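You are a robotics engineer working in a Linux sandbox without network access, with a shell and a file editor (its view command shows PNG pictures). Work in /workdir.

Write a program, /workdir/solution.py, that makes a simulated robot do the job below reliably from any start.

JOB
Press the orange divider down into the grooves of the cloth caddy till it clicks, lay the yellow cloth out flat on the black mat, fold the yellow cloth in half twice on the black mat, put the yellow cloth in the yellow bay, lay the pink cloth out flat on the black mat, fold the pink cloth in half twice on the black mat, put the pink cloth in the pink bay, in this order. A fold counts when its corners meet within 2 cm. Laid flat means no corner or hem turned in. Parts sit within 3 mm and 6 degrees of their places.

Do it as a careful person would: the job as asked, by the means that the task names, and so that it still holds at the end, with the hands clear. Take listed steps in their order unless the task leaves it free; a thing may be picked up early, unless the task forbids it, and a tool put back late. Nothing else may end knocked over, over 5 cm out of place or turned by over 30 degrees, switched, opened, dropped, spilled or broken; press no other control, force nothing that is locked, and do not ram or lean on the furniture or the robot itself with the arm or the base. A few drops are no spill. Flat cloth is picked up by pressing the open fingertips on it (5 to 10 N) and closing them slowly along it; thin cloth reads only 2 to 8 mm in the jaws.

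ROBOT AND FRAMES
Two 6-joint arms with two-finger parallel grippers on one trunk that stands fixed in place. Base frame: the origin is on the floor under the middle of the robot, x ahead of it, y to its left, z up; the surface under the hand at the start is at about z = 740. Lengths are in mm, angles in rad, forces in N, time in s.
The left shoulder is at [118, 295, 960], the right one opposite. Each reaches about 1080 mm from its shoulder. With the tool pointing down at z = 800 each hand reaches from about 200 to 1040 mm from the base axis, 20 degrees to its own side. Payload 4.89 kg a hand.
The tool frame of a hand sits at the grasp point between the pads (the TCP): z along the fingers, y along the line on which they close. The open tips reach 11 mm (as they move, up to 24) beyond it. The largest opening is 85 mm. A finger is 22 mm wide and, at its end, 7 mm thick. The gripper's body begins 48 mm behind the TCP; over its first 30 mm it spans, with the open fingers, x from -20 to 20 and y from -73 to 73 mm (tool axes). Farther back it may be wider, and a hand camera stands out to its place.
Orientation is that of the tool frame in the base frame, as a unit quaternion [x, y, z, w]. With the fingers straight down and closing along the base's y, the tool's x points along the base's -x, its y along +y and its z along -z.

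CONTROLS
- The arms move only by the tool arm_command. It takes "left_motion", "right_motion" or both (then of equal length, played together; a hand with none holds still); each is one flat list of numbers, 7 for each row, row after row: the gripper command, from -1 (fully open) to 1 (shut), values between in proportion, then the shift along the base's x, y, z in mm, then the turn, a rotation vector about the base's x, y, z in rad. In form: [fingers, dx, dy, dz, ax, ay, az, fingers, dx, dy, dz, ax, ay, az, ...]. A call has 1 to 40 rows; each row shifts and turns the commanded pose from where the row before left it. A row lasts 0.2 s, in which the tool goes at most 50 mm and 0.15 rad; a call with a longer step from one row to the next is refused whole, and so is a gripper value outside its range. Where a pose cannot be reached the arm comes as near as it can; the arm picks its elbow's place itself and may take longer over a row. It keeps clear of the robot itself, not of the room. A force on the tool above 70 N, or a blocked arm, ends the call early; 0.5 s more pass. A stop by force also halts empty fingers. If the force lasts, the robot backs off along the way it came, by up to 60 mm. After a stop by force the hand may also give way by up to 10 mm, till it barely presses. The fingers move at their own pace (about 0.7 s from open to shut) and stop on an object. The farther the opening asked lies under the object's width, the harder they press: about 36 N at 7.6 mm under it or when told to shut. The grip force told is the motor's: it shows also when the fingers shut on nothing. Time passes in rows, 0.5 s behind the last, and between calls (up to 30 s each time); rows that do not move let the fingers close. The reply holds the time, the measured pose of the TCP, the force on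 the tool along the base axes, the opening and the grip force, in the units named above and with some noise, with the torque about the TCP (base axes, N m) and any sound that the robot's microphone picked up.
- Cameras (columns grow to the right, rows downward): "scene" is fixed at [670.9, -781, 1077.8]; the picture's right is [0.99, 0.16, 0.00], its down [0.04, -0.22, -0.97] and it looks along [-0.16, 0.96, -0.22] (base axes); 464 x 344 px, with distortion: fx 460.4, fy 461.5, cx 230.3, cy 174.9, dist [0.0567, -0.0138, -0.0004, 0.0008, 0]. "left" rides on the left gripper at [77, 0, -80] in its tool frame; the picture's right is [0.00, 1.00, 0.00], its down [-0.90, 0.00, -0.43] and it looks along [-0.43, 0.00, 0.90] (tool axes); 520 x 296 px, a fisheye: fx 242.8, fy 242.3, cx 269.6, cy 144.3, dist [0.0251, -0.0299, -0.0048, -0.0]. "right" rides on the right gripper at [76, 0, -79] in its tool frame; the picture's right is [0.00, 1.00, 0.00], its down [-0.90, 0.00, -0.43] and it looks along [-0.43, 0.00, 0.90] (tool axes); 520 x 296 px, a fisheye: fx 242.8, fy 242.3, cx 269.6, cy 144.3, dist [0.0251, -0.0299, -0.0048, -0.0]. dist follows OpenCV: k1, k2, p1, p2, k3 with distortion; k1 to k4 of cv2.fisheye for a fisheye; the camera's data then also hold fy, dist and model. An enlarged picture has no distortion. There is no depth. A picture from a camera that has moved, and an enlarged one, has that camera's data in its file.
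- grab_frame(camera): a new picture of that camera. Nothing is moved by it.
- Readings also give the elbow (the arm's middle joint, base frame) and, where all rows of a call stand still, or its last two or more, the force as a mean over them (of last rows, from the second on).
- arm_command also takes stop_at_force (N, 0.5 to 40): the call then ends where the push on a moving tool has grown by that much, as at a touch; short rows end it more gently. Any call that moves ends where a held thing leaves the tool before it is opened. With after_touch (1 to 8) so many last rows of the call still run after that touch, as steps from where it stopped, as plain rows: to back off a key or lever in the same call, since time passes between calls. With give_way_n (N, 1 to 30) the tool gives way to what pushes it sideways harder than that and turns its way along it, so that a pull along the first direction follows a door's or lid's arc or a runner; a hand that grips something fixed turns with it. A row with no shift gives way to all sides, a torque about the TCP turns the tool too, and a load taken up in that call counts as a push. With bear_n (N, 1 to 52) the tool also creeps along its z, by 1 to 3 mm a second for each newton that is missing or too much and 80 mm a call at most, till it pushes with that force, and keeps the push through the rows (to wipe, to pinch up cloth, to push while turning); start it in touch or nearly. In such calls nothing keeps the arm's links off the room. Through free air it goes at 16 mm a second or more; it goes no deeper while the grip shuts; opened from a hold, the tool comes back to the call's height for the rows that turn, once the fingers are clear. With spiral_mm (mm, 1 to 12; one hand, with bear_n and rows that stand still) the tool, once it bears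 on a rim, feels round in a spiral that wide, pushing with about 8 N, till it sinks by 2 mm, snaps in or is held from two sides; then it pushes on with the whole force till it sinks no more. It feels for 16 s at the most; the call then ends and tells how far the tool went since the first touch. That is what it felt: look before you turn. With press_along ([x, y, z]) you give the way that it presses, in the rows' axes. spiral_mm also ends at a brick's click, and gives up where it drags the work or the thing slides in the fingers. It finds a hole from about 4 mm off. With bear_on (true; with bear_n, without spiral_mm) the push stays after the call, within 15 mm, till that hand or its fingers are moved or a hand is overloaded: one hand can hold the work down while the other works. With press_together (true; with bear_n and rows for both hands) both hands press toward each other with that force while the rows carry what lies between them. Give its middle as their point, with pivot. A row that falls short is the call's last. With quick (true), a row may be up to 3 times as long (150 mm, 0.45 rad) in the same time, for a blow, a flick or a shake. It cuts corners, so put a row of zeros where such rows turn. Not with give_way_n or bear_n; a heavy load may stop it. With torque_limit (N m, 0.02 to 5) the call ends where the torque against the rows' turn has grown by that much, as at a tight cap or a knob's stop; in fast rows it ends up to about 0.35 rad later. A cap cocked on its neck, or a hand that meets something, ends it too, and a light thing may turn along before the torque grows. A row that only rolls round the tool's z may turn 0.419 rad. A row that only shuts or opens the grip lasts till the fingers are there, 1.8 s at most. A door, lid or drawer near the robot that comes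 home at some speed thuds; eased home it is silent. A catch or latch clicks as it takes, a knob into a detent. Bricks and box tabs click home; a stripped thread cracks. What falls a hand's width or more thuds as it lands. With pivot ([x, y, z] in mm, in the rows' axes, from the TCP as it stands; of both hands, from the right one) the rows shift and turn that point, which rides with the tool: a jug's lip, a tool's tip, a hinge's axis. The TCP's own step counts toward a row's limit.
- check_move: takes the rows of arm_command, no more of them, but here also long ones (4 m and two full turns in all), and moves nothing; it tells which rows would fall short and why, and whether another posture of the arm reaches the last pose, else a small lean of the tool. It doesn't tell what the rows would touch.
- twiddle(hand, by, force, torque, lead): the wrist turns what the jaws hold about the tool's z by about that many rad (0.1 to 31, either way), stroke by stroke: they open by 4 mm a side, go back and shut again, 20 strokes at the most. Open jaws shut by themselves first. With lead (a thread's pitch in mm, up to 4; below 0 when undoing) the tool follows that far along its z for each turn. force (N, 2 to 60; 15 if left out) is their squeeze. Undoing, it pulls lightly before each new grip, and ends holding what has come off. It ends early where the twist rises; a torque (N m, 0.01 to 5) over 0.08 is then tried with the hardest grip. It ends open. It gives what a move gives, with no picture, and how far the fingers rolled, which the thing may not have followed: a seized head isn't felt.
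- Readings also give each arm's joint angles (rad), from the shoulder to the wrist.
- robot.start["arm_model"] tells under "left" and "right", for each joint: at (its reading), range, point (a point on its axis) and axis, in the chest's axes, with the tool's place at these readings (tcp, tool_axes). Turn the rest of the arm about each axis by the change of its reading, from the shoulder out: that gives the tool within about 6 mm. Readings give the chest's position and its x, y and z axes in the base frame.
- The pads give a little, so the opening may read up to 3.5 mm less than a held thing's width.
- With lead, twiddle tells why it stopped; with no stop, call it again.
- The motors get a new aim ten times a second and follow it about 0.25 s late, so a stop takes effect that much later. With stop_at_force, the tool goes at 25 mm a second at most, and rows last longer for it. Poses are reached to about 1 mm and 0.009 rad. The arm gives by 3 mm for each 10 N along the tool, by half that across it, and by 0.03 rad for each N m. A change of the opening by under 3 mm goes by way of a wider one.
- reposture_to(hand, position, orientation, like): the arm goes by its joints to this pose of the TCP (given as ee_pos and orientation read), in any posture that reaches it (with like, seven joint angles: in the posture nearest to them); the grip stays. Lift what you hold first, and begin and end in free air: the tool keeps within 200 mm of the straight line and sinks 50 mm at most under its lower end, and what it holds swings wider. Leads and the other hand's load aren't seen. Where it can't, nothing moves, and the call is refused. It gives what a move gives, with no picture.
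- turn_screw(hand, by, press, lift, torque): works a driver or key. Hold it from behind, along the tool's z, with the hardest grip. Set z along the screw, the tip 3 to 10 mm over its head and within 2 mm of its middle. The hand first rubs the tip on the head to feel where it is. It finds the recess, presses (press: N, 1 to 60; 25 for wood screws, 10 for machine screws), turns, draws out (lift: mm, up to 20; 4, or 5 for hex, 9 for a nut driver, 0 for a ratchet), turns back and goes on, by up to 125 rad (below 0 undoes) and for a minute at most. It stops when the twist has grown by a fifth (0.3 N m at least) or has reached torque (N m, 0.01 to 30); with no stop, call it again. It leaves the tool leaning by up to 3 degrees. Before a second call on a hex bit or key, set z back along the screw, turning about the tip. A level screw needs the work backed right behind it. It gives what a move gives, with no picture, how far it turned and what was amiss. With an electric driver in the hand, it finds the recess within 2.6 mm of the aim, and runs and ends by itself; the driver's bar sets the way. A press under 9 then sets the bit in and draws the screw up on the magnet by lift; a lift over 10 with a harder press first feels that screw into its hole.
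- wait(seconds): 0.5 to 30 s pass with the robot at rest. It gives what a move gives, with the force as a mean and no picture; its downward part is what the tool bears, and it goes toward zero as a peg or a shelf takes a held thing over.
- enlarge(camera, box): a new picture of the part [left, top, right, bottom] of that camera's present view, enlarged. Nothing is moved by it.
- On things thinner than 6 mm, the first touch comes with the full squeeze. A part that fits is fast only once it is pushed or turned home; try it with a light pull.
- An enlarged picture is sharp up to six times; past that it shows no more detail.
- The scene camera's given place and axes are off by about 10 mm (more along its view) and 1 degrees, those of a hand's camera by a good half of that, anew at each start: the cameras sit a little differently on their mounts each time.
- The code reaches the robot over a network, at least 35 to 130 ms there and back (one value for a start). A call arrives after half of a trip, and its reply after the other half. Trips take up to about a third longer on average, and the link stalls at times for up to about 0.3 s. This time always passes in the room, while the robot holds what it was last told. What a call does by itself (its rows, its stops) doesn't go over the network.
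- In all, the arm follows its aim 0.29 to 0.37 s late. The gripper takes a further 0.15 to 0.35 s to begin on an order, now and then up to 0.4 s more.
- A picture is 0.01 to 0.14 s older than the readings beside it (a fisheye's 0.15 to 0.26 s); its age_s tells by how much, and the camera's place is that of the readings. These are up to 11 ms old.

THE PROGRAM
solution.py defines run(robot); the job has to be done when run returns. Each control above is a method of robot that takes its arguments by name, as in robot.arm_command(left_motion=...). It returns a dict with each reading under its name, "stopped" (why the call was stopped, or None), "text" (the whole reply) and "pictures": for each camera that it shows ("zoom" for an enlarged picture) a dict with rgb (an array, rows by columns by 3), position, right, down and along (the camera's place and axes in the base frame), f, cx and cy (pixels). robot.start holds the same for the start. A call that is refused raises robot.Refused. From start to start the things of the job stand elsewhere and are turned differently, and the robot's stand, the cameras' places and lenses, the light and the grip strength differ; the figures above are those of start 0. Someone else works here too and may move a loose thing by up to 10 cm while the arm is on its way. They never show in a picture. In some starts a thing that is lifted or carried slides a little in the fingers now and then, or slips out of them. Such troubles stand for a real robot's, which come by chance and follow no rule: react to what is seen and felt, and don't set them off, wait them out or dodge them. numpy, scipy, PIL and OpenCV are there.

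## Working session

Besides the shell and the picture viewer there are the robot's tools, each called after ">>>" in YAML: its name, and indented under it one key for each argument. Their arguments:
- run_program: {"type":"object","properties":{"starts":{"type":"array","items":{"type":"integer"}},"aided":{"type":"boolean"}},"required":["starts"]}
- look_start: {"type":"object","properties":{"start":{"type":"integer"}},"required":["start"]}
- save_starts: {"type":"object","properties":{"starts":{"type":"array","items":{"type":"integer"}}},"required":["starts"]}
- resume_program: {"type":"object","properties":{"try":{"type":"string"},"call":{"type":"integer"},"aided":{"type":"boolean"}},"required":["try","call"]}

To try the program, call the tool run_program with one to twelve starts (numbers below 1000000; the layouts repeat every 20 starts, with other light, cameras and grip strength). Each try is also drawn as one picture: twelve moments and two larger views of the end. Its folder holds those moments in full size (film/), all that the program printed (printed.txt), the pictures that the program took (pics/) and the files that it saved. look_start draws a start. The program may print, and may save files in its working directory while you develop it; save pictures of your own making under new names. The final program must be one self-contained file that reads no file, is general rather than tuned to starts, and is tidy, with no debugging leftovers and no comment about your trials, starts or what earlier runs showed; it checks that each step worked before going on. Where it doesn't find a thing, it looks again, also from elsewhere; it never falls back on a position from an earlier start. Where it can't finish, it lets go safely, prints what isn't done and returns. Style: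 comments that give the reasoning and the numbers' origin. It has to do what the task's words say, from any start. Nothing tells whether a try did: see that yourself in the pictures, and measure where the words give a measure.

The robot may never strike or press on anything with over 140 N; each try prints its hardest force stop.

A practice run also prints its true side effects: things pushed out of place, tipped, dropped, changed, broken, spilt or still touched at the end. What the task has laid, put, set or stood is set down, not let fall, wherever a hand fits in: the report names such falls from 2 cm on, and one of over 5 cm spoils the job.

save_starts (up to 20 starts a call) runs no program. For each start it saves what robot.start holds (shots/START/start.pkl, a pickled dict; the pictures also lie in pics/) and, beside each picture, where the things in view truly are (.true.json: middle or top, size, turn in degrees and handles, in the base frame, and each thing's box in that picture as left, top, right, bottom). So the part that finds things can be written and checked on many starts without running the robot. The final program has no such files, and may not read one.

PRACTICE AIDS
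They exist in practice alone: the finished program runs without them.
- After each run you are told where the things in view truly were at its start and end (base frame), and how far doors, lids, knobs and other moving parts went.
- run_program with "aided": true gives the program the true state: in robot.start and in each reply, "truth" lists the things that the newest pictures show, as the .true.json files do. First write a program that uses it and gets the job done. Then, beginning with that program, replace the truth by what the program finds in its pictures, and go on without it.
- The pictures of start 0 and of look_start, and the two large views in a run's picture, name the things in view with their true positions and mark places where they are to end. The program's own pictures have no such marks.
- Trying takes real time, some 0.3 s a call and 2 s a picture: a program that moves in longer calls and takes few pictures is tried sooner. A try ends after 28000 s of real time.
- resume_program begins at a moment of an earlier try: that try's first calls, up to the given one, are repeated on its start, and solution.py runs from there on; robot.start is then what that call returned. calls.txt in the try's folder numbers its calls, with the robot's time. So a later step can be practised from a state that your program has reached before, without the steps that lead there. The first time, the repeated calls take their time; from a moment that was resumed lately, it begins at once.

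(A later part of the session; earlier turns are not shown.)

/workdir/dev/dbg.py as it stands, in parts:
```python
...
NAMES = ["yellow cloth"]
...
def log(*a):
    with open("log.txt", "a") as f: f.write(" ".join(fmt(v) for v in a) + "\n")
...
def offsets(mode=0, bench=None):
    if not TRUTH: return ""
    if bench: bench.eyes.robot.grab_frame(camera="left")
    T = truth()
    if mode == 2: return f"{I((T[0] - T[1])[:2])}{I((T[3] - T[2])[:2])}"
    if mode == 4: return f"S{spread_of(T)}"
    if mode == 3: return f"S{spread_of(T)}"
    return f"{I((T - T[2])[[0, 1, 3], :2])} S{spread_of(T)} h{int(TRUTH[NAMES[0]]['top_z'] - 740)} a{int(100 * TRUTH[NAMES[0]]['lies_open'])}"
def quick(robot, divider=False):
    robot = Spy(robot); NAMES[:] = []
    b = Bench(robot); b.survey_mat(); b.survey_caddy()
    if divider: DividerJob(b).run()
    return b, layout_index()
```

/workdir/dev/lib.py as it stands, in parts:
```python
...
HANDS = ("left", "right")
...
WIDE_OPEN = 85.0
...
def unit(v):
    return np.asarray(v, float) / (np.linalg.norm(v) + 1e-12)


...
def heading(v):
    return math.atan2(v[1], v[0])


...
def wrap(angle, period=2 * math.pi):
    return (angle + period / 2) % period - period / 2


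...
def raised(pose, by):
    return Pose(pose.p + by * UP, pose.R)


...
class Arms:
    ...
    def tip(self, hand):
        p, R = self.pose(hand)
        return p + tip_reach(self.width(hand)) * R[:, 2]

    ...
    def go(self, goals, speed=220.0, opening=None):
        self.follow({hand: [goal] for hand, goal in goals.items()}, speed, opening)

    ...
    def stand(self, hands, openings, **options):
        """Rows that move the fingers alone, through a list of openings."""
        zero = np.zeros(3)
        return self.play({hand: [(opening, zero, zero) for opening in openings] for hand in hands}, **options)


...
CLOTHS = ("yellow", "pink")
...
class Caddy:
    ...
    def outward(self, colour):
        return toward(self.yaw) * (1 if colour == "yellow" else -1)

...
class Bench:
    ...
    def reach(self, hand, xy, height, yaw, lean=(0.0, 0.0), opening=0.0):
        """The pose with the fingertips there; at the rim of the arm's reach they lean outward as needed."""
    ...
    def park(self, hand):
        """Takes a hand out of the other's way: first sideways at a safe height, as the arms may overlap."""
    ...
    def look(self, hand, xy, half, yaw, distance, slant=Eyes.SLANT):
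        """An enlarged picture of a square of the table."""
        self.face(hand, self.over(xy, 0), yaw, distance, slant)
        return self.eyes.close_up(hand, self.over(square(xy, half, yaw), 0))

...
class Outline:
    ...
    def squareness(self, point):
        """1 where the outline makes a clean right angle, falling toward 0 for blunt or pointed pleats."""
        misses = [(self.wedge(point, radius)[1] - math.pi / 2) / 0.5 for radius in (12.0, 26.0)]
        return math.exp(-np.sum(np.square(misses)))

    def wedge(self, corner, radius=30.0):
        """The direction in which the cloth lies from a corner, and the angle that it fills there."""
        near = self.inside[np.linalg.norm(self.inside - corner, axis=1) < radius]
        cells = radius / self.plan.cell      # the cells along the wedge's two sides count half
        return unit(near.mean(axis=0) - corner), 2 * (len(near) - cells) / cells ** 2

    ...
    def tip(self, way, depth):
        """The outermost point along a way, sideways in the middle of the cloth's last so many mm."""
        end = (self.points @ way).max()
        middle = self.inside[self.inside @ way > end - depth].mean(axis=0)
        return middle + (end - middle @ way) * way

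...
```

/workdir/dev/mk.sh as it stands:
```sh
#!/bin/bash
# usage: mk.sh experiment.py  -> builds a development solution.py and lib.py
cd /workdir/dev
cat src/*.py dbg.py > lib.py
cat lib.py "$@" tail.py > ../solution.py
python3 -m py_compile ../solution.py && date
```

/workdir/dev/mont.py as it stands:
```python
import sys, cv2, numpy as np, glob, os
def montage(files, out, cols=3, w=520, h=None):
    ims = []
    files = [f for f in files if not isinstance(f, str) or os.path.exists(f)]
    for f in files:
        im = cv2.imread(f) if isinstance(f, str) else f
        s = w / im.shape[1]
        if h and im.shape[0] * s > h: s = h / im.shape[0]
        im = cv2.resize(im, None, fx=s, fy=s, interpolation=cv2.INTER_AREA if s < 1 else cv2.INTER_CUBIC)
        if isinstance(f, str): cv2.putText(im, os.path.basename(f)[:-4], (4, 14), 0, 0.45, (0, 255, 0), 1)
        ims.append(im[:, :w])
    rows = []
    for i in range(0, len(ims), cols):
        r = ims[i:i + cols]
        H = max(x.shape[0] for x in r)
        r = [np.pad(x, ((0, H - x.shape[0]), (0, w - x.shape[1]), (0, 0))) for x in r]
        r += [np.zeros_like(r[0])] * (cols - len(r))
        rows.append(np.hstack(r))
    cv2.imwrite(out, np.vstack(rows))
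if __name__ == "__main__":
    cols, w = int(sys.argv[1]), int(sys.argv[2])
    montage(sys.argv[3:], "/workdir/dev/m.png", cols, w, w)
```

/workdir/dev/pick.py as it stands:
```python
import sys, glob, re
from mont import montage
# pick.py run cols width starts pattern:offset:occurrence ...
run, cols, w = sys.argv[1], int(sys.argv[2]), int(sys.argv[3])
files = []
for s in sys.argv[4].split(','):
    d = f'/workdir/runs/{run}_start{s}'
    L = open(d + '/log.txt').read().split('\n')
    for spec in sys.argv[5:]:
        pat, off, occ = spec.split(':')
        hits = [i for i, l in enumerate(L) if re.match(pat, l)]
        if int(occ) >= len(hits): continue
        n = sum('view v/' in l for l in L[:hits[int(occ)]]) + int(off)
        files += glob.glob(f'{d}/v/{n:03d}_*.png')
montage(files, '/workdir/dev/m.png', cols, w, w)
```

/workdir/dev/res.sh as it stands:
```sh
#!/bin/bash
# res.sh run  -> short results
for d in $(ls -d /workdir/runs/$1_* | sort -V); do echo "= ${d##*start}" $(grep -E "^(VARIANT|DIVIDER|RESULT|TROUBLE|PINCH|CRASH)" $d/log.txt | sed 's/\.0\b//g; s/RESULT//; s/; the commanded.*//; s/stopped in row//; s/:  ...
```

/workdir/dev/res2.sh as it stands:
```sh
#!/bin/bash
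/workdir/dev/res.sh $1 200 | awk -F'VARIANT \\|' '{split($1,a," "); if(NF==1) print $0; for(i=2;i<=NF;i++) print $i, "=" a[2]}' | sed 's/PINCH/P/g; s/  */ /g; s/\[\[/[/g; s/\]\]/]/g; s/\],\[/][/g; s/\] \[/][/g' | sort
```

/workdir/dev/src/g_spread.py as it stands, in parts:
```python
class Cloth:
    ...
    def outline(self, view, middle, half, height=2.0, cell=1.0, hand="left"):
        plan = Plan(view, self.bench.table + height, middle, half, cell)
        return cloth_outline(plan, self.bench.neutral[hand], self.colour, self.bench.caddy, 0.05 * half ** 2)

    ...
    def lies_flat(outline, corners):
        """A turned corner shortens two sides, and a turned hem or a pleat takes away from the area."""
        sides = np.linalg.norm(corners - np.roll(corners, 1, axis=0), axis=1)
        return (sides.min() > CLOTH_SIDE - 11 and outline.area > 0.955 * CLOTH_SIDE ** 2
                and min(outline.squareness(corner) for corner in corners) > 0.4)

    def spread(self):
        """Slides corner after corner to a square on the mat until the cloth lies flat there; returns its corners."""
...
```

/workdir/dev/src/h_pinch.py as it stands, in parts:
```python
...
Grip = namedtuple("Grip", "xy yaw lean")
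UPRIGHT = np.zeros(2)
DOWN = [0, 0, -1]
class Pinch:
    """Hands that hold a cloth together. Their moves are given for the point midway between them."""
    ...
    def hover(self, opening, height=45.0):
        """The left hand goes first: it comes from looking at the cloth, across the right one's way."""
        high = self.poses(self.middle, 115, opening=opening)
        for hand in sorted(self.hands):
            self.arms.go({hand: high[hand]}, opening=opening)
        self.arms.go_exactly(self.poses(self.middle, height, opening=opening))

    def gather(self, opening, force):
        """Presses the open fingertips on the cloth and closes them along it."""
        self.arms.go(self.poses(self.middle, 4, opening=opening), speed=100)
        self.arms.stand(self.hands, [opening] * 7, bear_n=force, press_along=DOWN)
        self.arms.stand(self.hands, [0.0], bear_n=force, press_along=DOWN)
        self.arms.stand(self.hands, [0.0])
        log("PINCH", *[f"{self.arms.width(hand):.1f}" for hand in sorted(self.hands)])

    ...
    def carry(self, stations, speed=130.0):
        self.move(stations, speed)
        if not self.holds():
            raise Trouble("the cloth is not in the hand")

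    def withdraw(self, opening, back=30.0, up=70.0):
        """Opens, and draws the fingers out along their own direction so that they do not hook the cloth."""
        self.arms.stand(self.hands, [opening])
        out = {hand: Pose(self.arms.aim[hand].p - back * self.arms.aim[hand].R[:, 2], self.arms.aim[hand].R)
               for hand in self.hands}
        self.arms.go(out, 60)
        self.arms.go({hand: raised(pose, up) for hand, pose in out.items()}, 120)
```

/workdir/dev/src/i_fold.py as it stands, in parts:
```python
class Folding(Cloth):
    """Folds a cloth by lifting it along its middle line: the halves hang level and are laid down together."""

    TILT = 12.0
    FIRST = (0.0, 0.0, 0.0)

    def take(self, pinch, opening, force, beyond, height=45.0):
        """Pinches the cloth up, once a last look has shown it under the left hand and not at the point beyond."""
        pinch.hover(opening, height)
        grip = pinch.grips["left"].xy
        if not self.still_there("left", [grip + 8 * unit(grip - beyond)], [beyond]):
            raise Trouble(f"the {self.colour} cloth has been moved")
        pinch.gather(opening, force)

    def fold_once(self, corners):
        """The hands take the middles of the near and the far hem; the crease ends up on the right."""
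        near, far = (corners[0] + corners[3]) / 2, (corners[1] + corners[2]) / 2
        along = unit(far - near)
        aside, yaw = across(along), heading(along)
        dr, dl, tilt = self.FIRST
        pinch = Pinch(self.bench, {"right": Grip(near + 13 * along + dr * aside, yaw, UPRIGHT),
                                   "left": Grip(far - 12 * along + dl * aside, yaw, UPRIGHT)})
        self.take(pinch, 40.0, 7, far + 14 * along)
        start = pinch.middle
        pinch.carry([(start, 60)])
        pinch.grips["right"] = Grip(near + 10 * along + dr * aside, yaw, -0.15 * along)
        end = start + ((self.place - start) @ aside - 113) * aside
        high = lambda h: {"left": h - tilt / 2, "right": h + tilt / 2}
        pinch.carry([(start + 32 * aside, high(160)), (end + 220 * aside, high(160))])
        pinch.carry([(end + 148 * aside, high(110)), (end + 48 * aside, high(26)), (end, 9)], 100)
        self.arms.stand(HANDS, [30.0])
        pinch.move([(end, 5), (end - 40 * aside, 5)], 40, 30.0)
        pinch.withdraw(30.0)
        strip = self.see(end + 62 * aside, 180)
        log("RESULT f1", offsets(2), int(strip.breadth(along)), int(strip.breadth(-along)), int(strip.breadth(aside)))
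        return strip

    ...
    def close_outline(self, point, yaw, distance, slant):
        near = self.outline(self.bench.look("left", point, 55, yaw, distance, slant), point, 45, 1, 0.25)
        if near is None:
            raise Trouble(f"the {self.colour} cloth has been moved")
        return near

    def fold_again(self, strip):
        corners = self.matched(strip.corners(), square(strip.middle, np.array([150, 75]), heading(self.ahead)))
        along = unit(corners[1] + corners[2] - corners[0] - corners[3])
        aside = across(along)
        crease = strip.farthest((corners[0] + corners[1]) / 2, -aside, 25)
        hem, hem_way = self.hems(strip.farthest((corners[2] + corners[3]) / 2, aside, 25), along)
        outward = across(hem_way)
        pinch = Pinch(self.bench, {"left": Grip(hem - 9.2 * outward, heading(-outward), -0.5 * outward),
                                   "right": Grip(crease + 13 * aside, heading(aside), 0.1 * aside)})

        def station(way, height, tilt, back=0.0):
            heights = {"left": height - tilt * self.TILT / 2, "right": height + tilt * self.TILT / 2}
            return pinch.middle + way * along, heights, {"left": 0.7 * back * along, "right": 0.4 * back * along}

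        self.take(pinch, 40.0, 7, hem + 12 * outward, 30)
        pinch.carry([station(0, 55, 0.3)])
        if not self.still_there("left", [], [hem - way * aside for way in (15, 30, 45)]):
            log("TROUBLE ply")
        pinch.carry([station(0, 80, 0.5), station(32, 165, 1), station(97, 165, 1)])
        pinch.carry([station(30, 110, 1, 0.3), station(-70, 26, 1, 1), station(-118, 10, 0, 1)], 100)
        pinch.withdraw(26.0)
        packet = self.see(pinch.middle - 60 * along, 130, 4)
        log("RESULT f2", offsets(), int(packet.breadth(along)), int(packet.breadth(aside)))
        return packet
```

View /workdir/dev/m.png

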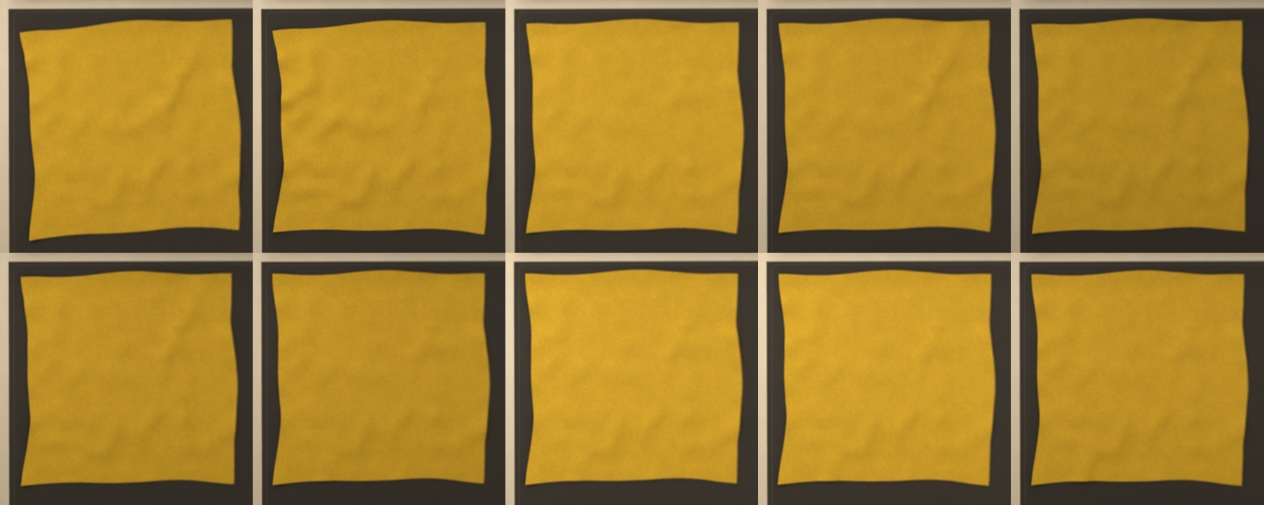

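```bash
cd /workdir/dev; cat > sub.py <<'EOF'
def sub(path, old, new):
    s = open(path).read(); assert s.count(old) == 1, (path, old, s.count(old)); open(path, 'w').write(s.replace(old, new))
EOF
python3 - <<'EOF'
from sub import sub
sub('src/g_spread.py', "and min(outline.squareness(corner) for corner in corners) > 0.4)", "and all(abs(outline.wedge(corner, 26)[1] - math.pi / 2) < 0.45 for corner in corners))")
sub('src/g_spread.py', "A turned corner shortens two sides, and", "A turned corner is blunt and shortens two sides;")
sub('src/h_pinch.py', "        self.arms.stand(self.hands, [0.0], bear_n=force, press_along=DOWN)\n", '''        # The tips come forward as they close; wide jaws close in steps of 2.5 mm of that, for the arm to give way.
        steps = [step for step in (78.0, 70.0, 61.0, 50.0, 36.0, 0.0) if step < opening - 5]
        self.arms.stand(self.hands, steps, bear_n=force, press_along=DOWN)
''')
sub('src/i_fold.py', '''    TILT = 12.0
    FIRST = (0.0, 0.0, 0.0)
''', '''    TILT, SWEEP, INSIDE = 14.0, (5.0, 5.0), 2.0
''')
sub('src/i_fold.py', "        dr, dl, tilt = self.FIRST\n", "")
s = open('src/i_fold.py').read().replace(" + dr * aside", "").replace(" + dl * aside", "").replace('high(160)', '160').replace('high(110)', '110').replace('high(26)', '26'); open('src/i_fold.py', 'w').write(s)
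sub('src/i_fold.py', '''        high = lambda h: {"left": h - tilt / 2, "right": h + tilt / 2}\n''', '''        low = dict(zip(HANDS, self.SWEEP))\n''')
sub('src/i_fold.py', "[(end, 5), (end - 40 * aside, 5)]", "[(end, low), (end - 40 * aside, low)]")
sub('src/i_fold.py', '''{"left": height - tilt * self.TILT / 2, "right": height + tilt * self.TILT / 2}''', '''{"left": height, "right": height + tilt * self.TILT}''')
sub('src/i_fold.py', "hem - 9.2 * outward", "hem - (9.2 + self.INSIDE) * outward")
sub('src/i_fold.py', "station(-70, 26, 1, 1)", "station(-70, 26, 0.5, 1)")
EOF
cat > n.py <<'EOF'
class X(ClothJob):
    def lift(self, packet, pitch):
        out = unit(self.ahead + self.aside); length = 179
        stack = self.close_outline(packet.tip(out, 5) - 15 * out, -1.0, 200, 0.15).tip(out, 25)
        pinch = Pinch(self.bench, {"left": Grip(stack - 22 * out, heading(-out), UPRIGHT)})
        self.take(pinch, WIDE_OPEN, 9, stack + 6 * out)
        pinch.carry([(pinch.middle - back * length * out, up, {"left": share * pitch * out}) for back, up, share in
                     ((0.06, 0.3 * length, 0), (0.25, 0.7 * length, 0.6), (0.6, length + 20, 1), (0.7, length + 40, 1))])
        log("RESULT z", offsets(3, self.bench))
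    def finish(self, bay, out):
        self.bench.look("left", bay, 110, -0.5, 300, 0.05)
        log("RESULT bay", offsets())
        self.bench.look("left", bay + 85 * out, 55, -0.5, 220, 0.05)
    def plough(self, packet):
        b = self.bench; self.lift(packet, 0)
        bay = b.caddy.bay(self.colour); out = -unit(self.aside + b.caddy.outward(self.colour))
        Pinch(b, {"left": Grip(bay, -.8, UPRIGHT)}).carry([((b.mat.middle + bay - 190 * out) / 2, 220)])
        p = Pinch(b, {"left": Grip(bay, wrap(heading(-out)), UPRIGHT)})
        if self.colour == "pink": Pinch(b, {"left": Grip(bay, .6, UPRIGHT)}).carry([(bay - 190 * out, 220)]); p.grips["left"] = Grip(bay, 1.95, UPRIGHT)
        S = lambda w, h, k: (bay + w * out, h, {"left": k * out})
        p.carry([S(-195, 215, 0), S(-195, 170, 0)])
        p.carry([S(-150, 125, 0), S(-90, 90, .15), S(-30, 70, .4), S(30, 55, .6), S(65, 35, .6), S(86, 8, .6)], 80)
        log("RESULT d", offsets(4, b)); p.withdraw(30, 35, 30); log("RESULT o", offsets(4, b))
        P = lambda h: b.reach("left", bay + 86 * out, h, p.grips["left"].yaw, .45 * out)
        a = self.arms; a.go({"left": P(70)}, opening=0.0); a.stand(["left"], [0.0]); a.go({"left": P(7)}, 40); a.go({"left": P(130)}, 100)
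        a.go({"left": b.reach("left", bay, 170, .5)})
        self.finish(bay, out)
    def both(self, packet):
        b, a, ex, ey = self.bench, self.arms, self.ahead, self.aside
        D = {"left": unit(ex + ey), "right": unit(ex - ey)}
        T = {h: self.close_outline(packet.tip(d, 5) - 15 * d, -1.0, 200, 0.15).tip(d, 25) for h, d in D.items()}
        G = {h: Grip(T[h] - s * D[h], heading(-D[h]), UPRIGHT) for h, s in zip(HANDS, (22, 18))}
        l = Pinch(b, {"left": G["left"]}); self.take(l, WIDE_OPEN, 9, T["left"] + 6 * D["left"])
        l.carry([(l.middle, 3, {"left": -.5 * ey})])
        r = Pinch(b, {"right": G["right"]}); r.hover(70); r.gather(70, 8)
        p = Pinch(b, G); m = p.middle; log("RESULT", int(np.linalg.norm(G["left"].xy - G["right"].xy)))
        Ln = lambda k, s=.15: {"left": k * ex - s * ey, "right": k * ex + .05 * ey}
        p.carry([(m - 8 * ex, 45, Ln(0, .4)), (m - 35 * ex, 100, Ln(.2, .3)), (m - 80 * ex, 160, Ln(.4)), (m - 80 * ex, 240, Ln(.4))])
        log("RESULT z", offsets(3, b))
        bay = b.caddy.bay(self.colour) - 2 * ey; half = np.linalg.norm(G["left"].xy - G["right"].xy) / 2
        p = Pinch(b, {"left": G["left"]._replace(xy=bay + half * ey), "right": G["right"]._replace(xy=bay - half * ey)})
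        S = lambda w, h: (bay + w * ex, h, Ln(.4))
        p.carry([(bay - 30 * ex + 160 * ey, 240, Ln(.4)), S(-30, 240), S(-45, 180), S(-64, 142)])
        p.carry([S(-35, 112), S(15, 70), S(48, 32), S(61, 8)], 80)
        log("RESULT d", offsets(4, b)); p.withdraw(28, 35, 30); log("RESULT o", offsets(4, b))
        a.go({h: raised(a.aim[h], 70) for h in HANDS}); b.park("right")
        for h, yaw in (("left", -2.36), ("right", -.78)):
            P = lambda z: b.reach("left", p.grips[h].xy + 60 * ex, z, yaw, .4 * ex)
            a.go({"left": P(125)}, opening=0.0); a.go({"left": P(50)}); a.go({"left": P(7)}, 40); a.go({"left": P(125)}, 100)
        self.finish(bay, D["left"])
EOF
cat > e27.py <<'EOF'
def run(robot):
    b, k = quick(robot, True)
    for n, colour in enumerate(CLOTHS):
        NAMES[:] = [colour + " cloth"]
        f = X(b, colour); sw = (k // 3 + n) % 4; f.LAST = .3
        f.SWEEP = [(5, 5), (5, 3), (5, 1.5), (3, 1)][sw]
        log("VARIANT |", f"C{k % 3} W{sw}", colour[0])
        [f.put_away, f.plough, f.both][k % 3](f.fold_again(f.fold_once(f.spread())))
EOF
./mk.sh n.py e27.py
```

```text
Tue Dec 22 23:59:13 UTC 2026
```

>>> run_program:
  starts: [260,261,262,263,264,265,266,267,268,269,270,271]
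  aided: true

```text
start 260: the program ran to its end; ended at 321 s after 218 calls; force stops 0; side effects: wipe yellow is still touched; picture: runs/036_start260/film.png
truly, at the start (base frame, mm): handled divider middle [620.0, -181.0, 788.0], turned 3.0 degrees; yellow cloth middle [630.0, 671.0, 755.0], its own corners [[554.0, 775.0, 747.0], [554.0, 568.0, 744.0], [705.0, 582.0, 741.0], [712.0, 776.0, 741.0]], 36% lying open; black mat top [730.0, 330.0, 740.0], turned 90.0 degrees; yellow bay top [828.0, 0.0, 744.0], turned 90.0 degrees; pink cloth middle [831.0, 671.0, 754.0], its own corners [[723.0, 769.0, 743.0], [744.0, 578.0, 741.0], [887.0, 573.0, 741.0], [900.0, 764.0, 741.0]], 37% lying open; pink bay top [632.0, 0.0, 744.0], turned 90.0 degrees; cloth caddy middle [730.0, 0.0, 760.0], turned -90.0 degrees; divider stand middle [620.0, -181.0, 751.0], turned 3.0 degrees
truly, at the end (base frame, mm): handled divider middle [731.0, 0.0, 789.0], turned 90.0 degrees; yellow cloth middle [701.0, 424.0, 935.0], its own corners [[738.0, 461.0, 1013.0], [734.0, 453.0, 1012.0], [733.0, 451.0, 1015.0], [731.0, 449.0, 1025.0]], 13% lying open; black mat top [730.0, 330.0, 740.0], turned 90.0 degrees; yellow bay top [829.0, 0.0, 744.0], turned 90.0 degrees; pink cloth middle [831.0, 670.0, 754.0], its own corners [[723.0, 769.0, 743.0], [747.0, 573.0, 741.0], [887.0, 573.0, 741.0], [900.0, 764.0, 741.0]], 38% lying open; pink bay top [633.0, 0.0, 744.0], turned 90.0 degrees

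start 261: the program ran to its end; ended at 624 s after 426 calls; force stops 0; side effects: none; picture: runs/036_start261/film.png
truly, at the start (base frame, mm): handled divider middle [673.0, -190.0, 788.0], turned 20.0 degrees; yellow cloth middle [630.0, 671.0, 755.0], its own corners [[554.0, 775.0, 747.0], [554.0, 568.0, 744.0], [705.0, 582.0, 741.0], [712.0, 776.0, 741.0]], 36% lying open; black mat top [730.0, 330.0, 740.0], turned 90.0 degrees; yellow bay top [828.0, 0.0, 744.0], turned 90.0 degrees; pink cloth middle [831.0, 671.0, 754.0], its own corners [[723.0, 769.0, 743.0], [744.0, 578.0, 741.0], [887.0, 573.0, 741.0], [900.0, 764.0, 741.0]], 37% lying open; pink bay top [632.0, 0.0, 744.0], turned 90.0 degrees; cloth caddy middle [730.0, 0.0, 760.0], turned -90.0 degrees; divider stand middle [673.0, -190.0, 751.0], turned 20.0 degrees
truly, at the end (base frame, mm): handled divider middle [731.0, 0.0, 789.0], turned 90.0 degrees; yellow cloth middle [829.0, 4.0, 749.0], its own corners [[765.0, -74.0, 745.0], [759.0, -66.0, 745.0], [759.0, -68.0, 750.0], [763.0, -70.0, 755.0]], 27% lying open; black mat top [730.0, 330.0, 740.0], turned 90.0 degrees; yellow bay top [829.0, 0.0, 744.0], turned 90.0 degrees; pink cloth middle [638.0, 5.0, 748.0], its own corners [[706.0, -74.0, 747.0], [702.0, -76.0, 747.0], [699.0, -72.0, 752.0], [699.0, -66.0, 754.0]], 27% lying open; pink bay top [633.0, 0.0, 744.0], turned 90.0 degrees; cloth caddy middle [731.0, 0.0, 760.0], turned -90.0 degrees; divider stand middle [673.0, -190.0, 751.0], turned 20.0 degrees; silicone spacer middle [380.0, -305.0, 749.0], turned -90.0 degrees; silicone spacer middle [392.0, -355.0, 749.0], turned -90.0 degrees; carriage plate middle [540.0, -370.0, 762.0], turned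 -90.0 degrees; carriage rest middle [540.0, -370.0, 747.0], turned -90.0 degrees; silicone spacer middle [380.0, -405.0, 749.0], turned -90.0 degrees; silicone spacer middle [392.0, -455.0, 749.0], turned -90.0 degrees; belt clamp middle [380.0, -530.0, 749.0], turned -96.0 degrees

start 262: the program ran to its end; ended at 592 s after 389 calls; force stops 0; side effects: wipe pink is still touched; picture: runs/036_start262/film.png
truly, at the start (base frame, mm): handled divider middle [620.0, -191.0, 788.0], turned 12.0 degrees; yellow cloth middle [630.0, 671.0, 755.0], its own corners [[554.0, 775.0, 747.0], [554.0, 568.0, 744.0], [705.0, 582.0, 741.0], [712.0, 776.0, 741.0]], 36% lying open; black mat top [730.0, 330.0, 740.0], turned 90.0 degrees; yellow bay top [828.0, 0.0, 744.0], turned 90.0 degrees; pink cloth middle [831.0, 671.0, 754.0], its own corners [[723.0, 769.0, 743.0], [744.0, 578.0, 741.0], [887.0, 573.0, 741.0], [900.0, 764.0, 741.0]], 37% lying open; pink bay top [632.0, 0.0, 744.0], turned 90.0 degrees; cloth caddy middle [730.0, 0.0, 760.0], turned -90.0 degrees; divider stand middle [620.0, -191.0, 751.0], turned 12.0 degrees
truly, at the end (base frame, mm): handled divider middle [731.0, 0.0, 789.0], turned 90.0 degrees; yellow cloth middle [827.0, 5.0, 750.0], its own corners [[910.0, 69.0, 745.0], [909.0, 65.0, 747.0], [907.0, 64.0, 750.0], [900.0, 70.0, 751.0]], 26% lying open; black mat top [730.0, 330.0, 740.0], turned 90.0 degrees; yellow bay top [829.0, 0.0, 744.0], turned 90.0 degrees; pink cloth middle [568.0, 260.0, 933.0], its own corners [[609.0, 298.0, 993.0], [609.0, 292.0, 990.0], [606.0, 298.0, 1005.0], [602.0, 300.0, 1006.0]], 13% lying open; pink bay top [633.0, 0.0, 744.0], turned 90.0 degrees; cloth caddy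 middle [731.0, 0.0, 760.0], turned -90.0 degrees; divider stand middle [620.0, -191.0, 751.0], turned 12.0 degrees

start 263: the program ran to its end; ended at 372 s after 250 calls; force stops 0; side effects: wipe yellow is still touched; picture: runs/036_start263/film.png
truly, at the start (base frame, mm): handled divider middle [780.0, -194.0, 788.0], turned 11.0 degrees; yellow cloth middle [630.0, 671.0, 755.0], its own corners [[554.0, 775.0, 747.0], [554.0, 568.0, 744.0], [705.0, 582.0, 741.0], [712.0, 776.0, 741.0]], 36% lying open; black mat top [730.0, 330.0, 740.0], turned 90.0 degrees; yellow bay top [828.0, 0.0, 744.0], turned 90.0 degrees; pink cloth middle [831.0, 671.0, 754.0], its own corners [[723.0, 769.0, 743.0], [744.0, 578.0, 741.0], [887.0, 573.0, 741.0], [900.0, 764.0, 741.0]], 37% lying open; pink bay top [632.0, 0.0, 744.0], turned 90.0 degrees; cloth caddy middle [730.0, 0.0, 760.0], turned -90.0 degrees; divider stand middle [780.0, -194.0, 751.0], turned 11.0 degrees
truly, at the end (base frame, mm): handled divider middle [730.0, -1.0, 789.0], turned 90.0 degrees; yellow cloth middle [702.0, 423.0, 939.0], its own corners [[737.0, 461.0, 1016.0], [734.0, 458.0, 1018.0], [729.0, 450.0, 1026.0], [729.0, 453.0, 1022.0]], 11% lying open; black mat top [730.0, 330.0, 740.0], turned 90.0 degrees; yellow bay top [828.0, -1.0, 744.0], turned 90.0 degrees; pink cloth middle [831.0, 670.0, 754.0], its own corners [[723.0, 769.0, 743.0], [747.0, 572.0, 741.0], [887.0, 573.0, 741.0], [900.0, 764.0, 741.0]], 38% lying open; pink bay top [632.0, -1.0, 744.0], turned 90.0 degrees

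start 264: the program ran to its end; ended at 686 s after 452 calls; force stops 0; side effects: none; picture: runs/036_start264/film.png
truly, at the start (base frame, mm): handled divider middle [726.0, -195.0, 788.0], turned -13.0 degrees; yellow cloth middle [630.0, 671.0, 755.0], its own corners [[554.0, 775.0, 747.0], [554.0, 568.0, 744.0], [705.0, 582.0, 741.0], [712.0, 776.0, 741.0]], 36% lying open; black mat top [730.0, 330.0, 740.0], turned 90.0 degrees; yellow bay top [828.0, 0.0, 744.0], turned 90.0 degrees; pink cloth middle [831.0, 671.0, 754.0], its own corners [[723.0, 769.0, 743.0], [744.0, 578.0, 741.0], [887.0, 573.0, 741.0], [900.0, 764.0, 741.0]], 37% lying open; pink bay top [632.0, 0.0, 744.0], turned 90.0 degrees; cloth caddy middle [730.0, 0.0, 760.0], turned -90.0 degrees; divider stand middle [726.0, -195.0, 751.0], turned -13.0 degrees
truly, at the end (base frame, mm): handled divider middle [731.0, 0.0, 789.0], turned 90.0 degrees; yellow cloth middle [833.0, -6.0, 749.0], its own corners [[761.0, -78.0, 745.0], [755.0, -70.0, 747.0], [756.0, -67.0, 753.0], [762.0, -73.0, 752.0]], 26% lying open; black mat top [730.0, 330.0, 740.0], turned 90.0 degrees; yellow bay top [829.0, 0.0, 744.0], turned 90.0 degrees; pink cloth middle [637.0, 5.0, 749.0], its own corners [[709.0, -74.0, 752.0], [704.0, -73.0, 752.0], [691.0, -74.0, 758.0], [698.0, -66.0, 759.0]], 26% lying open; pink bay top [633.0, 0.0, 744.0], turned 90.0 degrees; cloth caddy middle [731.0, 0.0, 760.0], turned -90.0 degrees; divider stand middle [726.0, -195.0, 751.0], turned -13.0 degrees; silicone spacer middle [380.0, -305.0, 749.0], turned -90.0 degrees; silicone spacer middle [392.0, -355.0, 749.0], turned -90.0 degrees; carriage plate middle [540.0, -370.0, 762.0], turned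 -90.0 degrees; silicone spacer middle [380.0, -405.0, 749.0], turned -90.0 degrees; silicone spacer middle [392.0, -455.0, 749.0], turned -90.0 degrees; belt clamp middle [380.0, -530.0, 749.0], turned -96.0 degrees

start 265: the program ran to its end; ended at 357 s after 235 calls; force stops 0; side effects: wipe yellow is still touched; picture: runs/036_start265/film.png
truly, at the start (base frame, mm): handled divider middle [632.0, -184.0, 788.0], turned 22.0 degrees; yellow cloth middle [630.0, 671.0, 755.0], its own corners [[554.0, 775.0, 747.0], [554.0, 568.0, 744.0], [705.0, 582.0, 741.0], [712.0, 776.0, 741.0]], 36% lying open; black mat top [730.0, 330.0, 740.0], turned 90.0 degrees; yellow bay top [828.0, 0.0, 744.0], turned 90.0 degrees; pink cloth middle [831.0, 671.0, 754.0], its own corners [[723.0, 769.0, 743.0], [744.0, 578.0, 741.0], [887.0, 573.0, 741.0], [900.0, 764.0, 741.0]], 37% lying open; pink bay top [632.0, 0.0, 744.0], turned 90.0 degrees; cloth caddy middle [730.0, 0.0, 760.0], turned -90.0 degrees; divider stand middle [632.0, -184.0, 751.0], turned 22.0 degrees
truly, at the end (base frame, mm): handled divider middle [730.0, 1.0, 789.0], turned 91.0 degrees; yellow cloth middle [578.0, 263.0, 931.0], its own corners [[619.0, 301.0, 988.0], [618.0, 299.0, 989.0], [614.0, 303.0, 1001.0], [612.0, 306.0, 1002.0]], 13% lying open; black mat top [730.0, 330.0, 740.0], turned 90.0 degrees; yellow bay top [828.0, 1.0, 744.0], turned 90.0 degrees; pink cloth middle [831.0, 670.0, 754.0], its own corners [[723.0, 769.0, 743.0], [747.0, 572.0, 741.0], [887.0, 573.0, 741.0], [900.0, 764.0, 741.0]], 38% lying open; pink bay top [632.0, 0.0, 744.0], turned 90.0 degrees; cloth caddy middle [730.0, 1.0, 760.0], turned -90.0 degrees; divider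 stand middle [632.0, -183.0, 751.0], turned 22.0 degrees

start 266: the program ran to its end; ended at 340 s after 233 calls; force stops 0; side effects: wipe yellow is still touched; picture: runs/036_start266/film.png
truly, at the start (base frame, mm): handled divider middle [607.0, -171.0, 788.0], turned -6.0 degrees; yellow cloth middle [630.0, 671.0, 755.0], its own corners [[554.0, 775.0, 747.0], [553.0, 568.0, 744.0], [705.0, 582.0, 741.0], [712.0, 776.0, 741.0]], 36% lying open; black mat top [730.0, 330.0, 740.0], turned 90.0 degrees; yellow bay top [828.0, 0.0, 744.0], turned 90.0 degrees; pink cloth middle [831.0, 671.0, 754.0], its own corners [[723.0, 769.0, 743.0], [744.0, 579.0, 741.0], [886.0, 574.0, 741.0], [900.0, 764.0, 741.0]], 37% lying open; pink bay top [632.0, 0.0, 744.0], turned 90.0 degrees; cloth caddy middle [730.0, 0.0, 760.0], turned -90.0 degrees; divider stand middle [607.0, -171.0, 751.0], turned -6.0 degrees
truly, at the end (base frame, mm): handled divider middle [731.0, 1.0, 789.0], turned 90.0 degrees; yellow cloth middle [703.0, 421.0, 945.0], its own corners [[736.0, 462.0, 1021.0], [732.0, 459.0, 1023.0], [733.0, 458.0, 1027.0], [732.0, 459.0, 1026.0]], 12% lying open; black mat top [730.0, 330.0, 740.0], turned 90.0 degrees; yellow bay top [829.0, 1.0, 744.0], turned 90.0 degrees; pink cloth middle [831.0, 671.0, 754.0], its own corners [[723.0, 770.0, 743.0], [747.0, 573.0, 741.0], [886.0, 574.0, 741.0], [900.0, 764.0, 741.0]], 38% lying open; pink bay top [633.0, 1.0, 744.0], turned 90.0 degrees

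start 267: the program ran to its end; ended at 608 s after 414 calls; force stops 0; side effects: none; picture: runs/036_start267/film.png
truly, at the start (base frame, mm): handled divider middle [612.0, -170.0, 788.0], turned 1.0 degrees; yellow cloth middle [630.0, 671.0, 755.0], its own corners [[554.0, 775.0, 747.0], [554.0, 568.0, 744.0], [705.0, 582.0, 741.0], [712.0, 776.0, 741.0]], 36% lying open; black mat top [730.0, 330.0, 740.0], turned 90.0 degrees; yellow bay top [828.0, 0.0, 744.0], turned 90.0 degrees; pink cloth middle [831.0, 671.0, 754.0], its own corners [[723.0, 769.0, 743.0], [744.0, 578.0, 741.0], [887.0, 573.0, 741.0], [900.0, 764.0, 741.0]], 37% lying open; pink bay top [632.0, 0.0, 744.0], turned 90.0 degrees; cloth caddy middle [730.0, 0.0, 760.0], turned -90.0 degrees; divider stand middle [612.0, -170.0, 751.0], turned 1.0 degrees
truly, at the end (base frame, mm): handled divider middle [731.0, -1.0, 789.0], turned 90.0 degrees; yellow cloth middle [820.0, -1.0, 752.0], its own corners [[765.0, -89.0, 745.0], [756.0, -79.0, 745.0], [757.0, -79.0, 746.0], [764.0, -77.0, 751.0]], 22% lying open; black mat top [730.0, 330.0, 740.0], turned 90.0 degrees; yellow bay top [829.0, -1.0, 744.0], turned 90.0 degrees; pink cloth middle [643.0, 6.0, 748.0], its own corners [[707.0, -79.0, 745.0], [701.0, -76.0, 747.0], [694.0, -76.0, 751.0], [699.0, -72.0, 752.0]], 27% lying open; pink bay top [633.0, -1.0, 744.0], turned 90.0 degrees; cloth caddy middle [731.0, -1.0, 760.0], turned -90.0 degrees; divider stand middle [612.0, -170.0, 751.0], turned 1.0 degrees; silicone spacer middle [380.0, -305.0, 749.0], turned -90.0 degrees; silicone spacer middle [392.0, -355.0, 749.0], turned -90.0 degrees; carriage plate middle [540.0, -370.0, 762.0], turned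 -90.0 degrees; carriage rest middle [540.0, -370.0, 747.0], turned -90.0 degrees; silicone spacer middle [380.0, -405.0, 749.0], turned -90.0 degrees; silicone spacer middle [392.0, -455.0, 749.0], turned -90.0 degrees; belt clamp middle [380.0, -530.0, 749.0], turned -96.0 degrees

start 268: the program ran to its end; ended at 338 s after 228 calls; force stops 0; side effects: wipe yellow is still touched; picture: runs/036_start268/film.png
truly, at the start (base frame, mm): handled divider middle [648.0, -204.0, 788.0], turned -6.0 degrees; yellow cloth middle [630.0, 671.0, 755.0], its own corners [[554.0, 775.0, 747.0], [554.0, 568.0, 744.0], [705.0, 582.0, 741.0], [712.0, 776.0, 741.0]], 36% lying open; black mat top [730.0, 330.0, 740.0], turned 90.0 degrees; yellow bay top [828.0, 0.0, 744.0], turned 90.0 degrees; pink cloth middle [831.0, 671.0, 754.0], its own corners [[723.0, 769.0, 743.0], [744.0, 578.0, 741.0], [887.0, 573.0, 741.0], [900.0, 764.0, 741.0]], 37% lying open; pink bay top [632.0, 0.0, 744.0], turned 90.0 degrees; cloth caddy middle [730.0, 0.0, 760.0], turned -90.0 degrees; divider stand middle [648.0, -204.0, 751.0], turned -6.0 degrees
truly, at the end (base frame, mm): handled divider middle [730.0, 0.0, 789.0], turned 90.0 degrees; yellow cloth middle [639.0, 238.0, 758.0], its own corners [[694.0, 298.0, 764.0], [694.0, 299.0, 770.0], [694.0, 304.0, 781.0], [691.0, 307.0, 781.0]], 22% lying open; black mat top [730.0, 330.0, 740.0], turned 90.0 degrees; yellow bay top [828.0, 0.0, 744.0], turned 90.0 degrees; pink cloth middle [831.0, 670.0, 754.0], its own corners [[723.0, 769.0, 743.0], [747.0, 571.0, 741.0], [887.0, 573.0, 741.0], [900.0, 764.0, 741.0]], 38% lying open; pink bay top [632.0, 0.0, 744.0], turned 90.0 degrees; cloth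 caddy middle [730.0, 0.0, 760.0], turned -90.0 degrees; divider stand middle [648.0, -204.0, 751.0], turned -6.0 degrees

start 269: the program ran to its end; ended at 343 s after 231 calls; force stops 0; side effects: wipe yellow is still touched; picture: runs/036_start269/film.png
truly, at the start (base frame, mm): handled divider middle [644.0, -168.0, 788.0], turned -18.0 degrees; yellow cloth middle [630.0, 671.0, 755.0], its own corners [[554.0, 775.0, 747.0], [554.0, 568.0, 744.0], [705.0, 582.0, 741.0], [712.0, 776.0, 741.0]], 36% lying open; black mat top [730.0, 330.0, 740.0], turned 90.0 degrees; yellow bay top [828.0, 0.0, 744.0], turned 90.0 degrees; pink cloth middle [831.0, 671.0, 754.0], its own corners [[723.0, 769.0, 743.0], [744.0, 578.0, 741.0], [887.0, 573.0, 741.0], [900.0, 764.0, 741.0]], 37% lying open; pink bay top [632.0, 0.0, 744.0], turned 90.0 degrees; cloth caddy middle [730.0, 0.0, 760.0], turned -90.0 degrees; divider stand middle [644.0, -168.0, 751.0], turned -18.0 degrees
truly, at the end (base frame, mm): handled divider middle [731.0, 0.0, 789.0], turned 90.0 degrees; yellow cloth middle [700.0, 421.0, 934.0], its own corners [[732.0, 456.0, 1018.0], [733.0, 453.0, 1014.0], [731.0, 449.0, 1014.0], [726.0, 451.0, 1026.0]], 12% lying open; black mat top [730.0, 330.0, 740.0], turned 90.0 degrees; yellow bay top [829.0, 0.0, 744.0], turned 90.0 degrees; pink cloth middle [831.0, 670.0, 754.0], its own corners [[723.0, 769.0, 743.0], [747.0, 573.0, 741.0], [887.0, 573.0, 741.0], [900.0, 764.0, 741.0]], 38% lying open; pink bay top [633.0, 0.0, 744.0], turned 90.0 degrees

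start 270: the program ran to its end; ended at 635 s after 415 calls; force stops 0; side effects: none; picture: runs/036_start270/film.png
truly, at the start (base frame, mm): handled divider middle [707.0, -206.0, 788.0], turned -4.0 degrees; yellow cloth middle [630.0, 671.0, 755.0], its own corners [[554.0, 775.0, 747.0], [554.0, 568.0, 744.0], [705.0, 582.0, 741.0], [712.0, 776.0, 741.0]], 36% lying open; black mat top [730.0, 330.0, 740.0], turned 90.0 degrees; yellow bay top [828.0, 0.0, 744.0], turned 90.0 degrees; pink cloth middle [831.0, 671.0, 754.0], its own corners [[723.0, 769.0, 743.0], [744.0, 578.0, 741.0], [887.0, 573.0, 741.0], [900.0, 764.0, 741.0]], 37% lying open; pink bay top [632.0, 0.0, 744.0], turned 90.0 degrees; cloth caddy middle [730.0, 0.0, 760.0], turned -90.0 degrees; divider stand middle [707.0, -206.0, 751.0], turned -4.0 degrees
truly, at the end (base frame, mm): handled divider middle [732.0, 0.0, 789.0], turned 90.0 degrees; yellow cloth middle [830.0, -3.0, 749.0], its own corners [[757.0, -78.0, 745.0], [760.0, -75.0, 749.0], [759.0, -72.0, 754.0], [766.0, -78.0, 751.0]], 26% lying open; yellow bay top [830.0, 0.0, 744.0], turned 90.0 degrees; pink cloth middle [657.0, 24.0, 760.0], its own corners [[521.0, 98.0, 781.0], [691.0, -79.0, 745.0], [692.0, -84.0, 757.0], [703.0, -76.0, 763.0]], 24% lying open; pink bay top [634.0, 0.0, 744.0], turned 90.0 degrees; cloth caddy middle [732.0, 0.0, 760.0], turned -90.0 degrees; divider stand middle [707.0, -206.0, 751.0], turned -4.0 degrees; silicone spacer middle [380.0, -305.0, 749.0], turned -90.0 degrees; silicone spacer middle [392.0, -355.0, 749.0], turned -90.0 degrees; carriage plate middle [540.0, -370.0, 762.0], turned -90.0 degrees; silicone spacer middle [380.0, -405.0, 749.0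], turned -90.0 degrees; silicone spacer middle [392.0, -455.0, 749.0], turned -90.0 degrees; belt clamp middle [380.0, -530.0, 749.0], turned -96.0 degrees

start 271: the program ran to its end; ended at 358 s after 239 calls; force stops 0; side effects: wipe yellow is still touched; picture: runs/036_start271/film.png
truly, at the start (base frame, mm): handled divider middle [750.0, -176.0, 788.0], turned -26.0 degrees; yellow cloth middle [630.0, 671.0, 755.0], its own corners [[554.0, 775.0, 747.0], [553.0, 568.0, 744.0], [705.0, 582.0, 741.0], [712.0, 776.0, 741.0]], 36% lying open; black mat top [730.0, 330.0, 740.0], turned 90.0 degrees; yellow bay top [828.0, 0.0, 744.0], turned 90.0 degrees; pink cloth middle [831.0, 671.0, 754.0], its own corners [[723.0, 769.0, 743.0], [744.0, 579.0, 741.0], [886.0, 574.0, 741.0], [900.0, 764.0, 741.0]], 37% lying open; pink bay top [632.0, 0.0, 744.0], turned 90.0 degrees; cloth caddy middle [730.0, 0.0, 760.0], turned -90.0 degrees
truly, at the end (base frame, mm): handled divider middle [731.0, 1.0, 789.0], turned 90.0 degrees; yellow cloth middle [567.0, 256.0, 940.0], its own corners [[615.0, 296.0, 989.0], [608.0, 299.0, 996.0], [606.0, 304.0, 1007.0], [599.0, 299.0, 1010.0]], 13% lying open; black mat top [730.0, 330.0, 740.0], turned 90.0 degrees; yellow bay top [829.0, 1.0, 744.0], turned 90.0 degrees; pink cloth middle [831.0, 671.0, 754.0], its own corners [[723.0, 769.0, 743.0], [747.0, 572.0, 741.0], [886.0, 574.0, 741.0], [900.0, 764.0, 741.0]], 38% lying open; pink bay top [633.0, 1.0, 744.0], turned 90.0 degrees; cloth caddy middle [731.0, 1.0, 760.0], turned -90.0 degrees; divider stand middle [750.0, -177.0, 751.0], turned -26.0 degrees
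```

```bash
cd /workdir/dev; ./res2.sh 036 | cut -c1-230; cat > bays.sh <<'EOF'
#!/bin/bash
cd /workdir/dev; python3 pick.py $1 8 190 $(./res2.sh $1 | grep " y " | sed 's/.*=//' | tr '\n' ',' | sed 's/,$//') "RESULT bay:0:0" "RESULT bay:0:1"
EOF
chmod +x bays.sh; ./bays.sh 036
```

```text
 C0 W0 y flat 3 P 2.8 2.8 f1 [-2,8][-1,0] 152 153 303 P 3.3 3.1 f2 [-4,11][-1,4][-3,4] S12 h17 a27 157 152 P 5 z S17 CRASH Trouble('the yellow bay is nowhere to be seen') =260
 C0 W1 y flat 4 P 3.4 2.8 f1 [-6,7][-6,4] 146 133 206 P 3.8 2.2 f2 [-3,12][2,7][1,2] S12 h17 a27 162 153 P 5.8 z S18 CRASH Trouble('the yellow bay is nowhere to be seen') =263
 C0 W2 y flat 3 P 3 2.5 f1 [-3,13][1,2] 132 134 183 P 3.8 3.7 f2 [-10,14][-2,4][-2,3] S17 h17 a28 162 153 P 6.7 z S9 CRASH Trouble('the yellow bay is nowhere to be seen') =266
 C0 W3 y flat 3 P 3.3 2.8 f1 [-5,7][-4,3] 151 151 307 P 4.3 3.6 f2 [-9,18][-3,7][-6,6] S20 h16 a28 163 158 P 6.1 z S13 CRASH Trouble('the yellow bay is nowhere to be seen') =269
 C1 W0 p flat 4 P 4 2.8 f1 [-1,6][-5,-4] 154 154 304 P 1.9 5.5 f2 [-15,8][0,-8][-4,-7] S21 h28 a27 158 155 P 8.9 z S20 d S241 o S252 bay [-171,182][-1,5][11,8] S252 h63 a24 =270
 C1 W0 y flat 5 P 2.4 2.2 f1 [-3,6][-4,2] 149 152 305 P 5 5 f2 [-33,9][-2,4][-5,5] S34 h28 a27 154 155 P 6.5 z S24 d S27 o S28 bay [6,-6][0,2][4,-2] S11 h24 a27 =261
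 C1 W1 p flat 4 P 2.8 3 f1 [-3,5][-4,1] 151 152 307 P 4.4 5.2 f2 [-8,14][-1,6][-6,6] S16 h17 a27 158 155 P 5.1 z S19 d S12 o S21 bay [7,-2][3,-4][0,6] S12 h20 a27 =261
 C1 W1 y flat 9 P 3.4 3.9 f1 [-5,6][-2,3] 151 150 265 P 5.9 3.9 TROUBLE ply f2 [-8,12][1,5][-5,7] S14 h19 a27 156 156 P 5.3 z S19 d S17 o S23 bay [5,-11][-1,-3][6,-6] S14 h20 a26 =264
 C1 W2 p flat 4 P 4.1 3.1 f1 [-5,5][-4,1] 154 152 225 P 4.1 3.2 f2 [-5,13][1,6][-1,2] S14 h15 a28 163 153 P 5.8 z S12 d S11 o S22 bay [18,0][13,1][7,8] S18 h26 a26 =264
 C1 W2 y flat 4 P 2.7 3 f1 [-4,6][-1,1] 140 140 195 P 3.9 4.9 f2 [-14,15][-5,6][-9,8] S20 h17 a28 161 157 P 6.5 z S20 d S20 o S19 bay [8,-10][-1,0][7,2] S13 h33 a22 =267
 C1 W3 p flat 4 P 2.3 2 f1 [-5,7][-4,3] 151 152 308 P 3.9 3.1 f2 [-5,14][0,6][-4,6] S15 h20 a28 160 154 P 6.5 z S18 d S24 o S21 bay [13,-3][7,0][5,4] S14 h22 a27 =267
 C1 W3 y flat 3 P 2.9 2.7 f1 [-6,6][-5,2] 151 124 242 P 3.1 3.1 f2 [-7,10][-3,3][-4,4] S12 h17 a27 159 154 P 5 z S20 d S24 o S22 bay [-2,-6][1,-3][7,-6] S11 h22 a26 =270
 C2 W0 y flat 3 P 2.8 3.3 f1 [-4,8][-2,1] 150 153 305 P 3.5 3.4 f2 [-7,13][-2,6][-4,4] S14 h17 a28 159 155 P 6.3 P 2.5 127 z S21 d S22 o S22 bay [3,5][2,1][-7,6] S11 h27 a26 =262
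 C2 W1 p flat 4 P 2.3 3.5 f1 [-4,5][-4,0] 152 152 234 P 3.2 3.9 f2 [-8,7][-2,1][-5,2] S10 h16 a27 156 153 P 6.1 P 0 124 CRASH Trouble('the cloth is not in the hand') =262
 C2 W1 y flat 3 P 3 3.5 f1 [-3,3][-3,2] 151 151 306 P 5.3 4.8 f2 [-10,10][-1,3][-8,6] S14 h25 a27 155 156 P 5.6 P 0 123 CRASH Trouble('the cloth is not in the hand') =265
 C2 W2 y flat 3 P 2.4 3 f1 [-4,7][-3,1] 152 149 300 P 4 4.5 f2 [-4,7][1,2][0,0] S9 h17 a27 158 153 P 6 P 0.1 126 CRASH Trouble(' 3 (right hand) lost =268
 C2 W3 y flat 3 P 2.8 2.6 f1 [-4,7][-1,2] 147 146 208 P 4.5 3.1 f2 [-12,14][-7,7][-10,7] S18 h17 a27 158 157 P 6.2 P 0 123 CRASH Trouble('the cloth is not in the hand') =271
```

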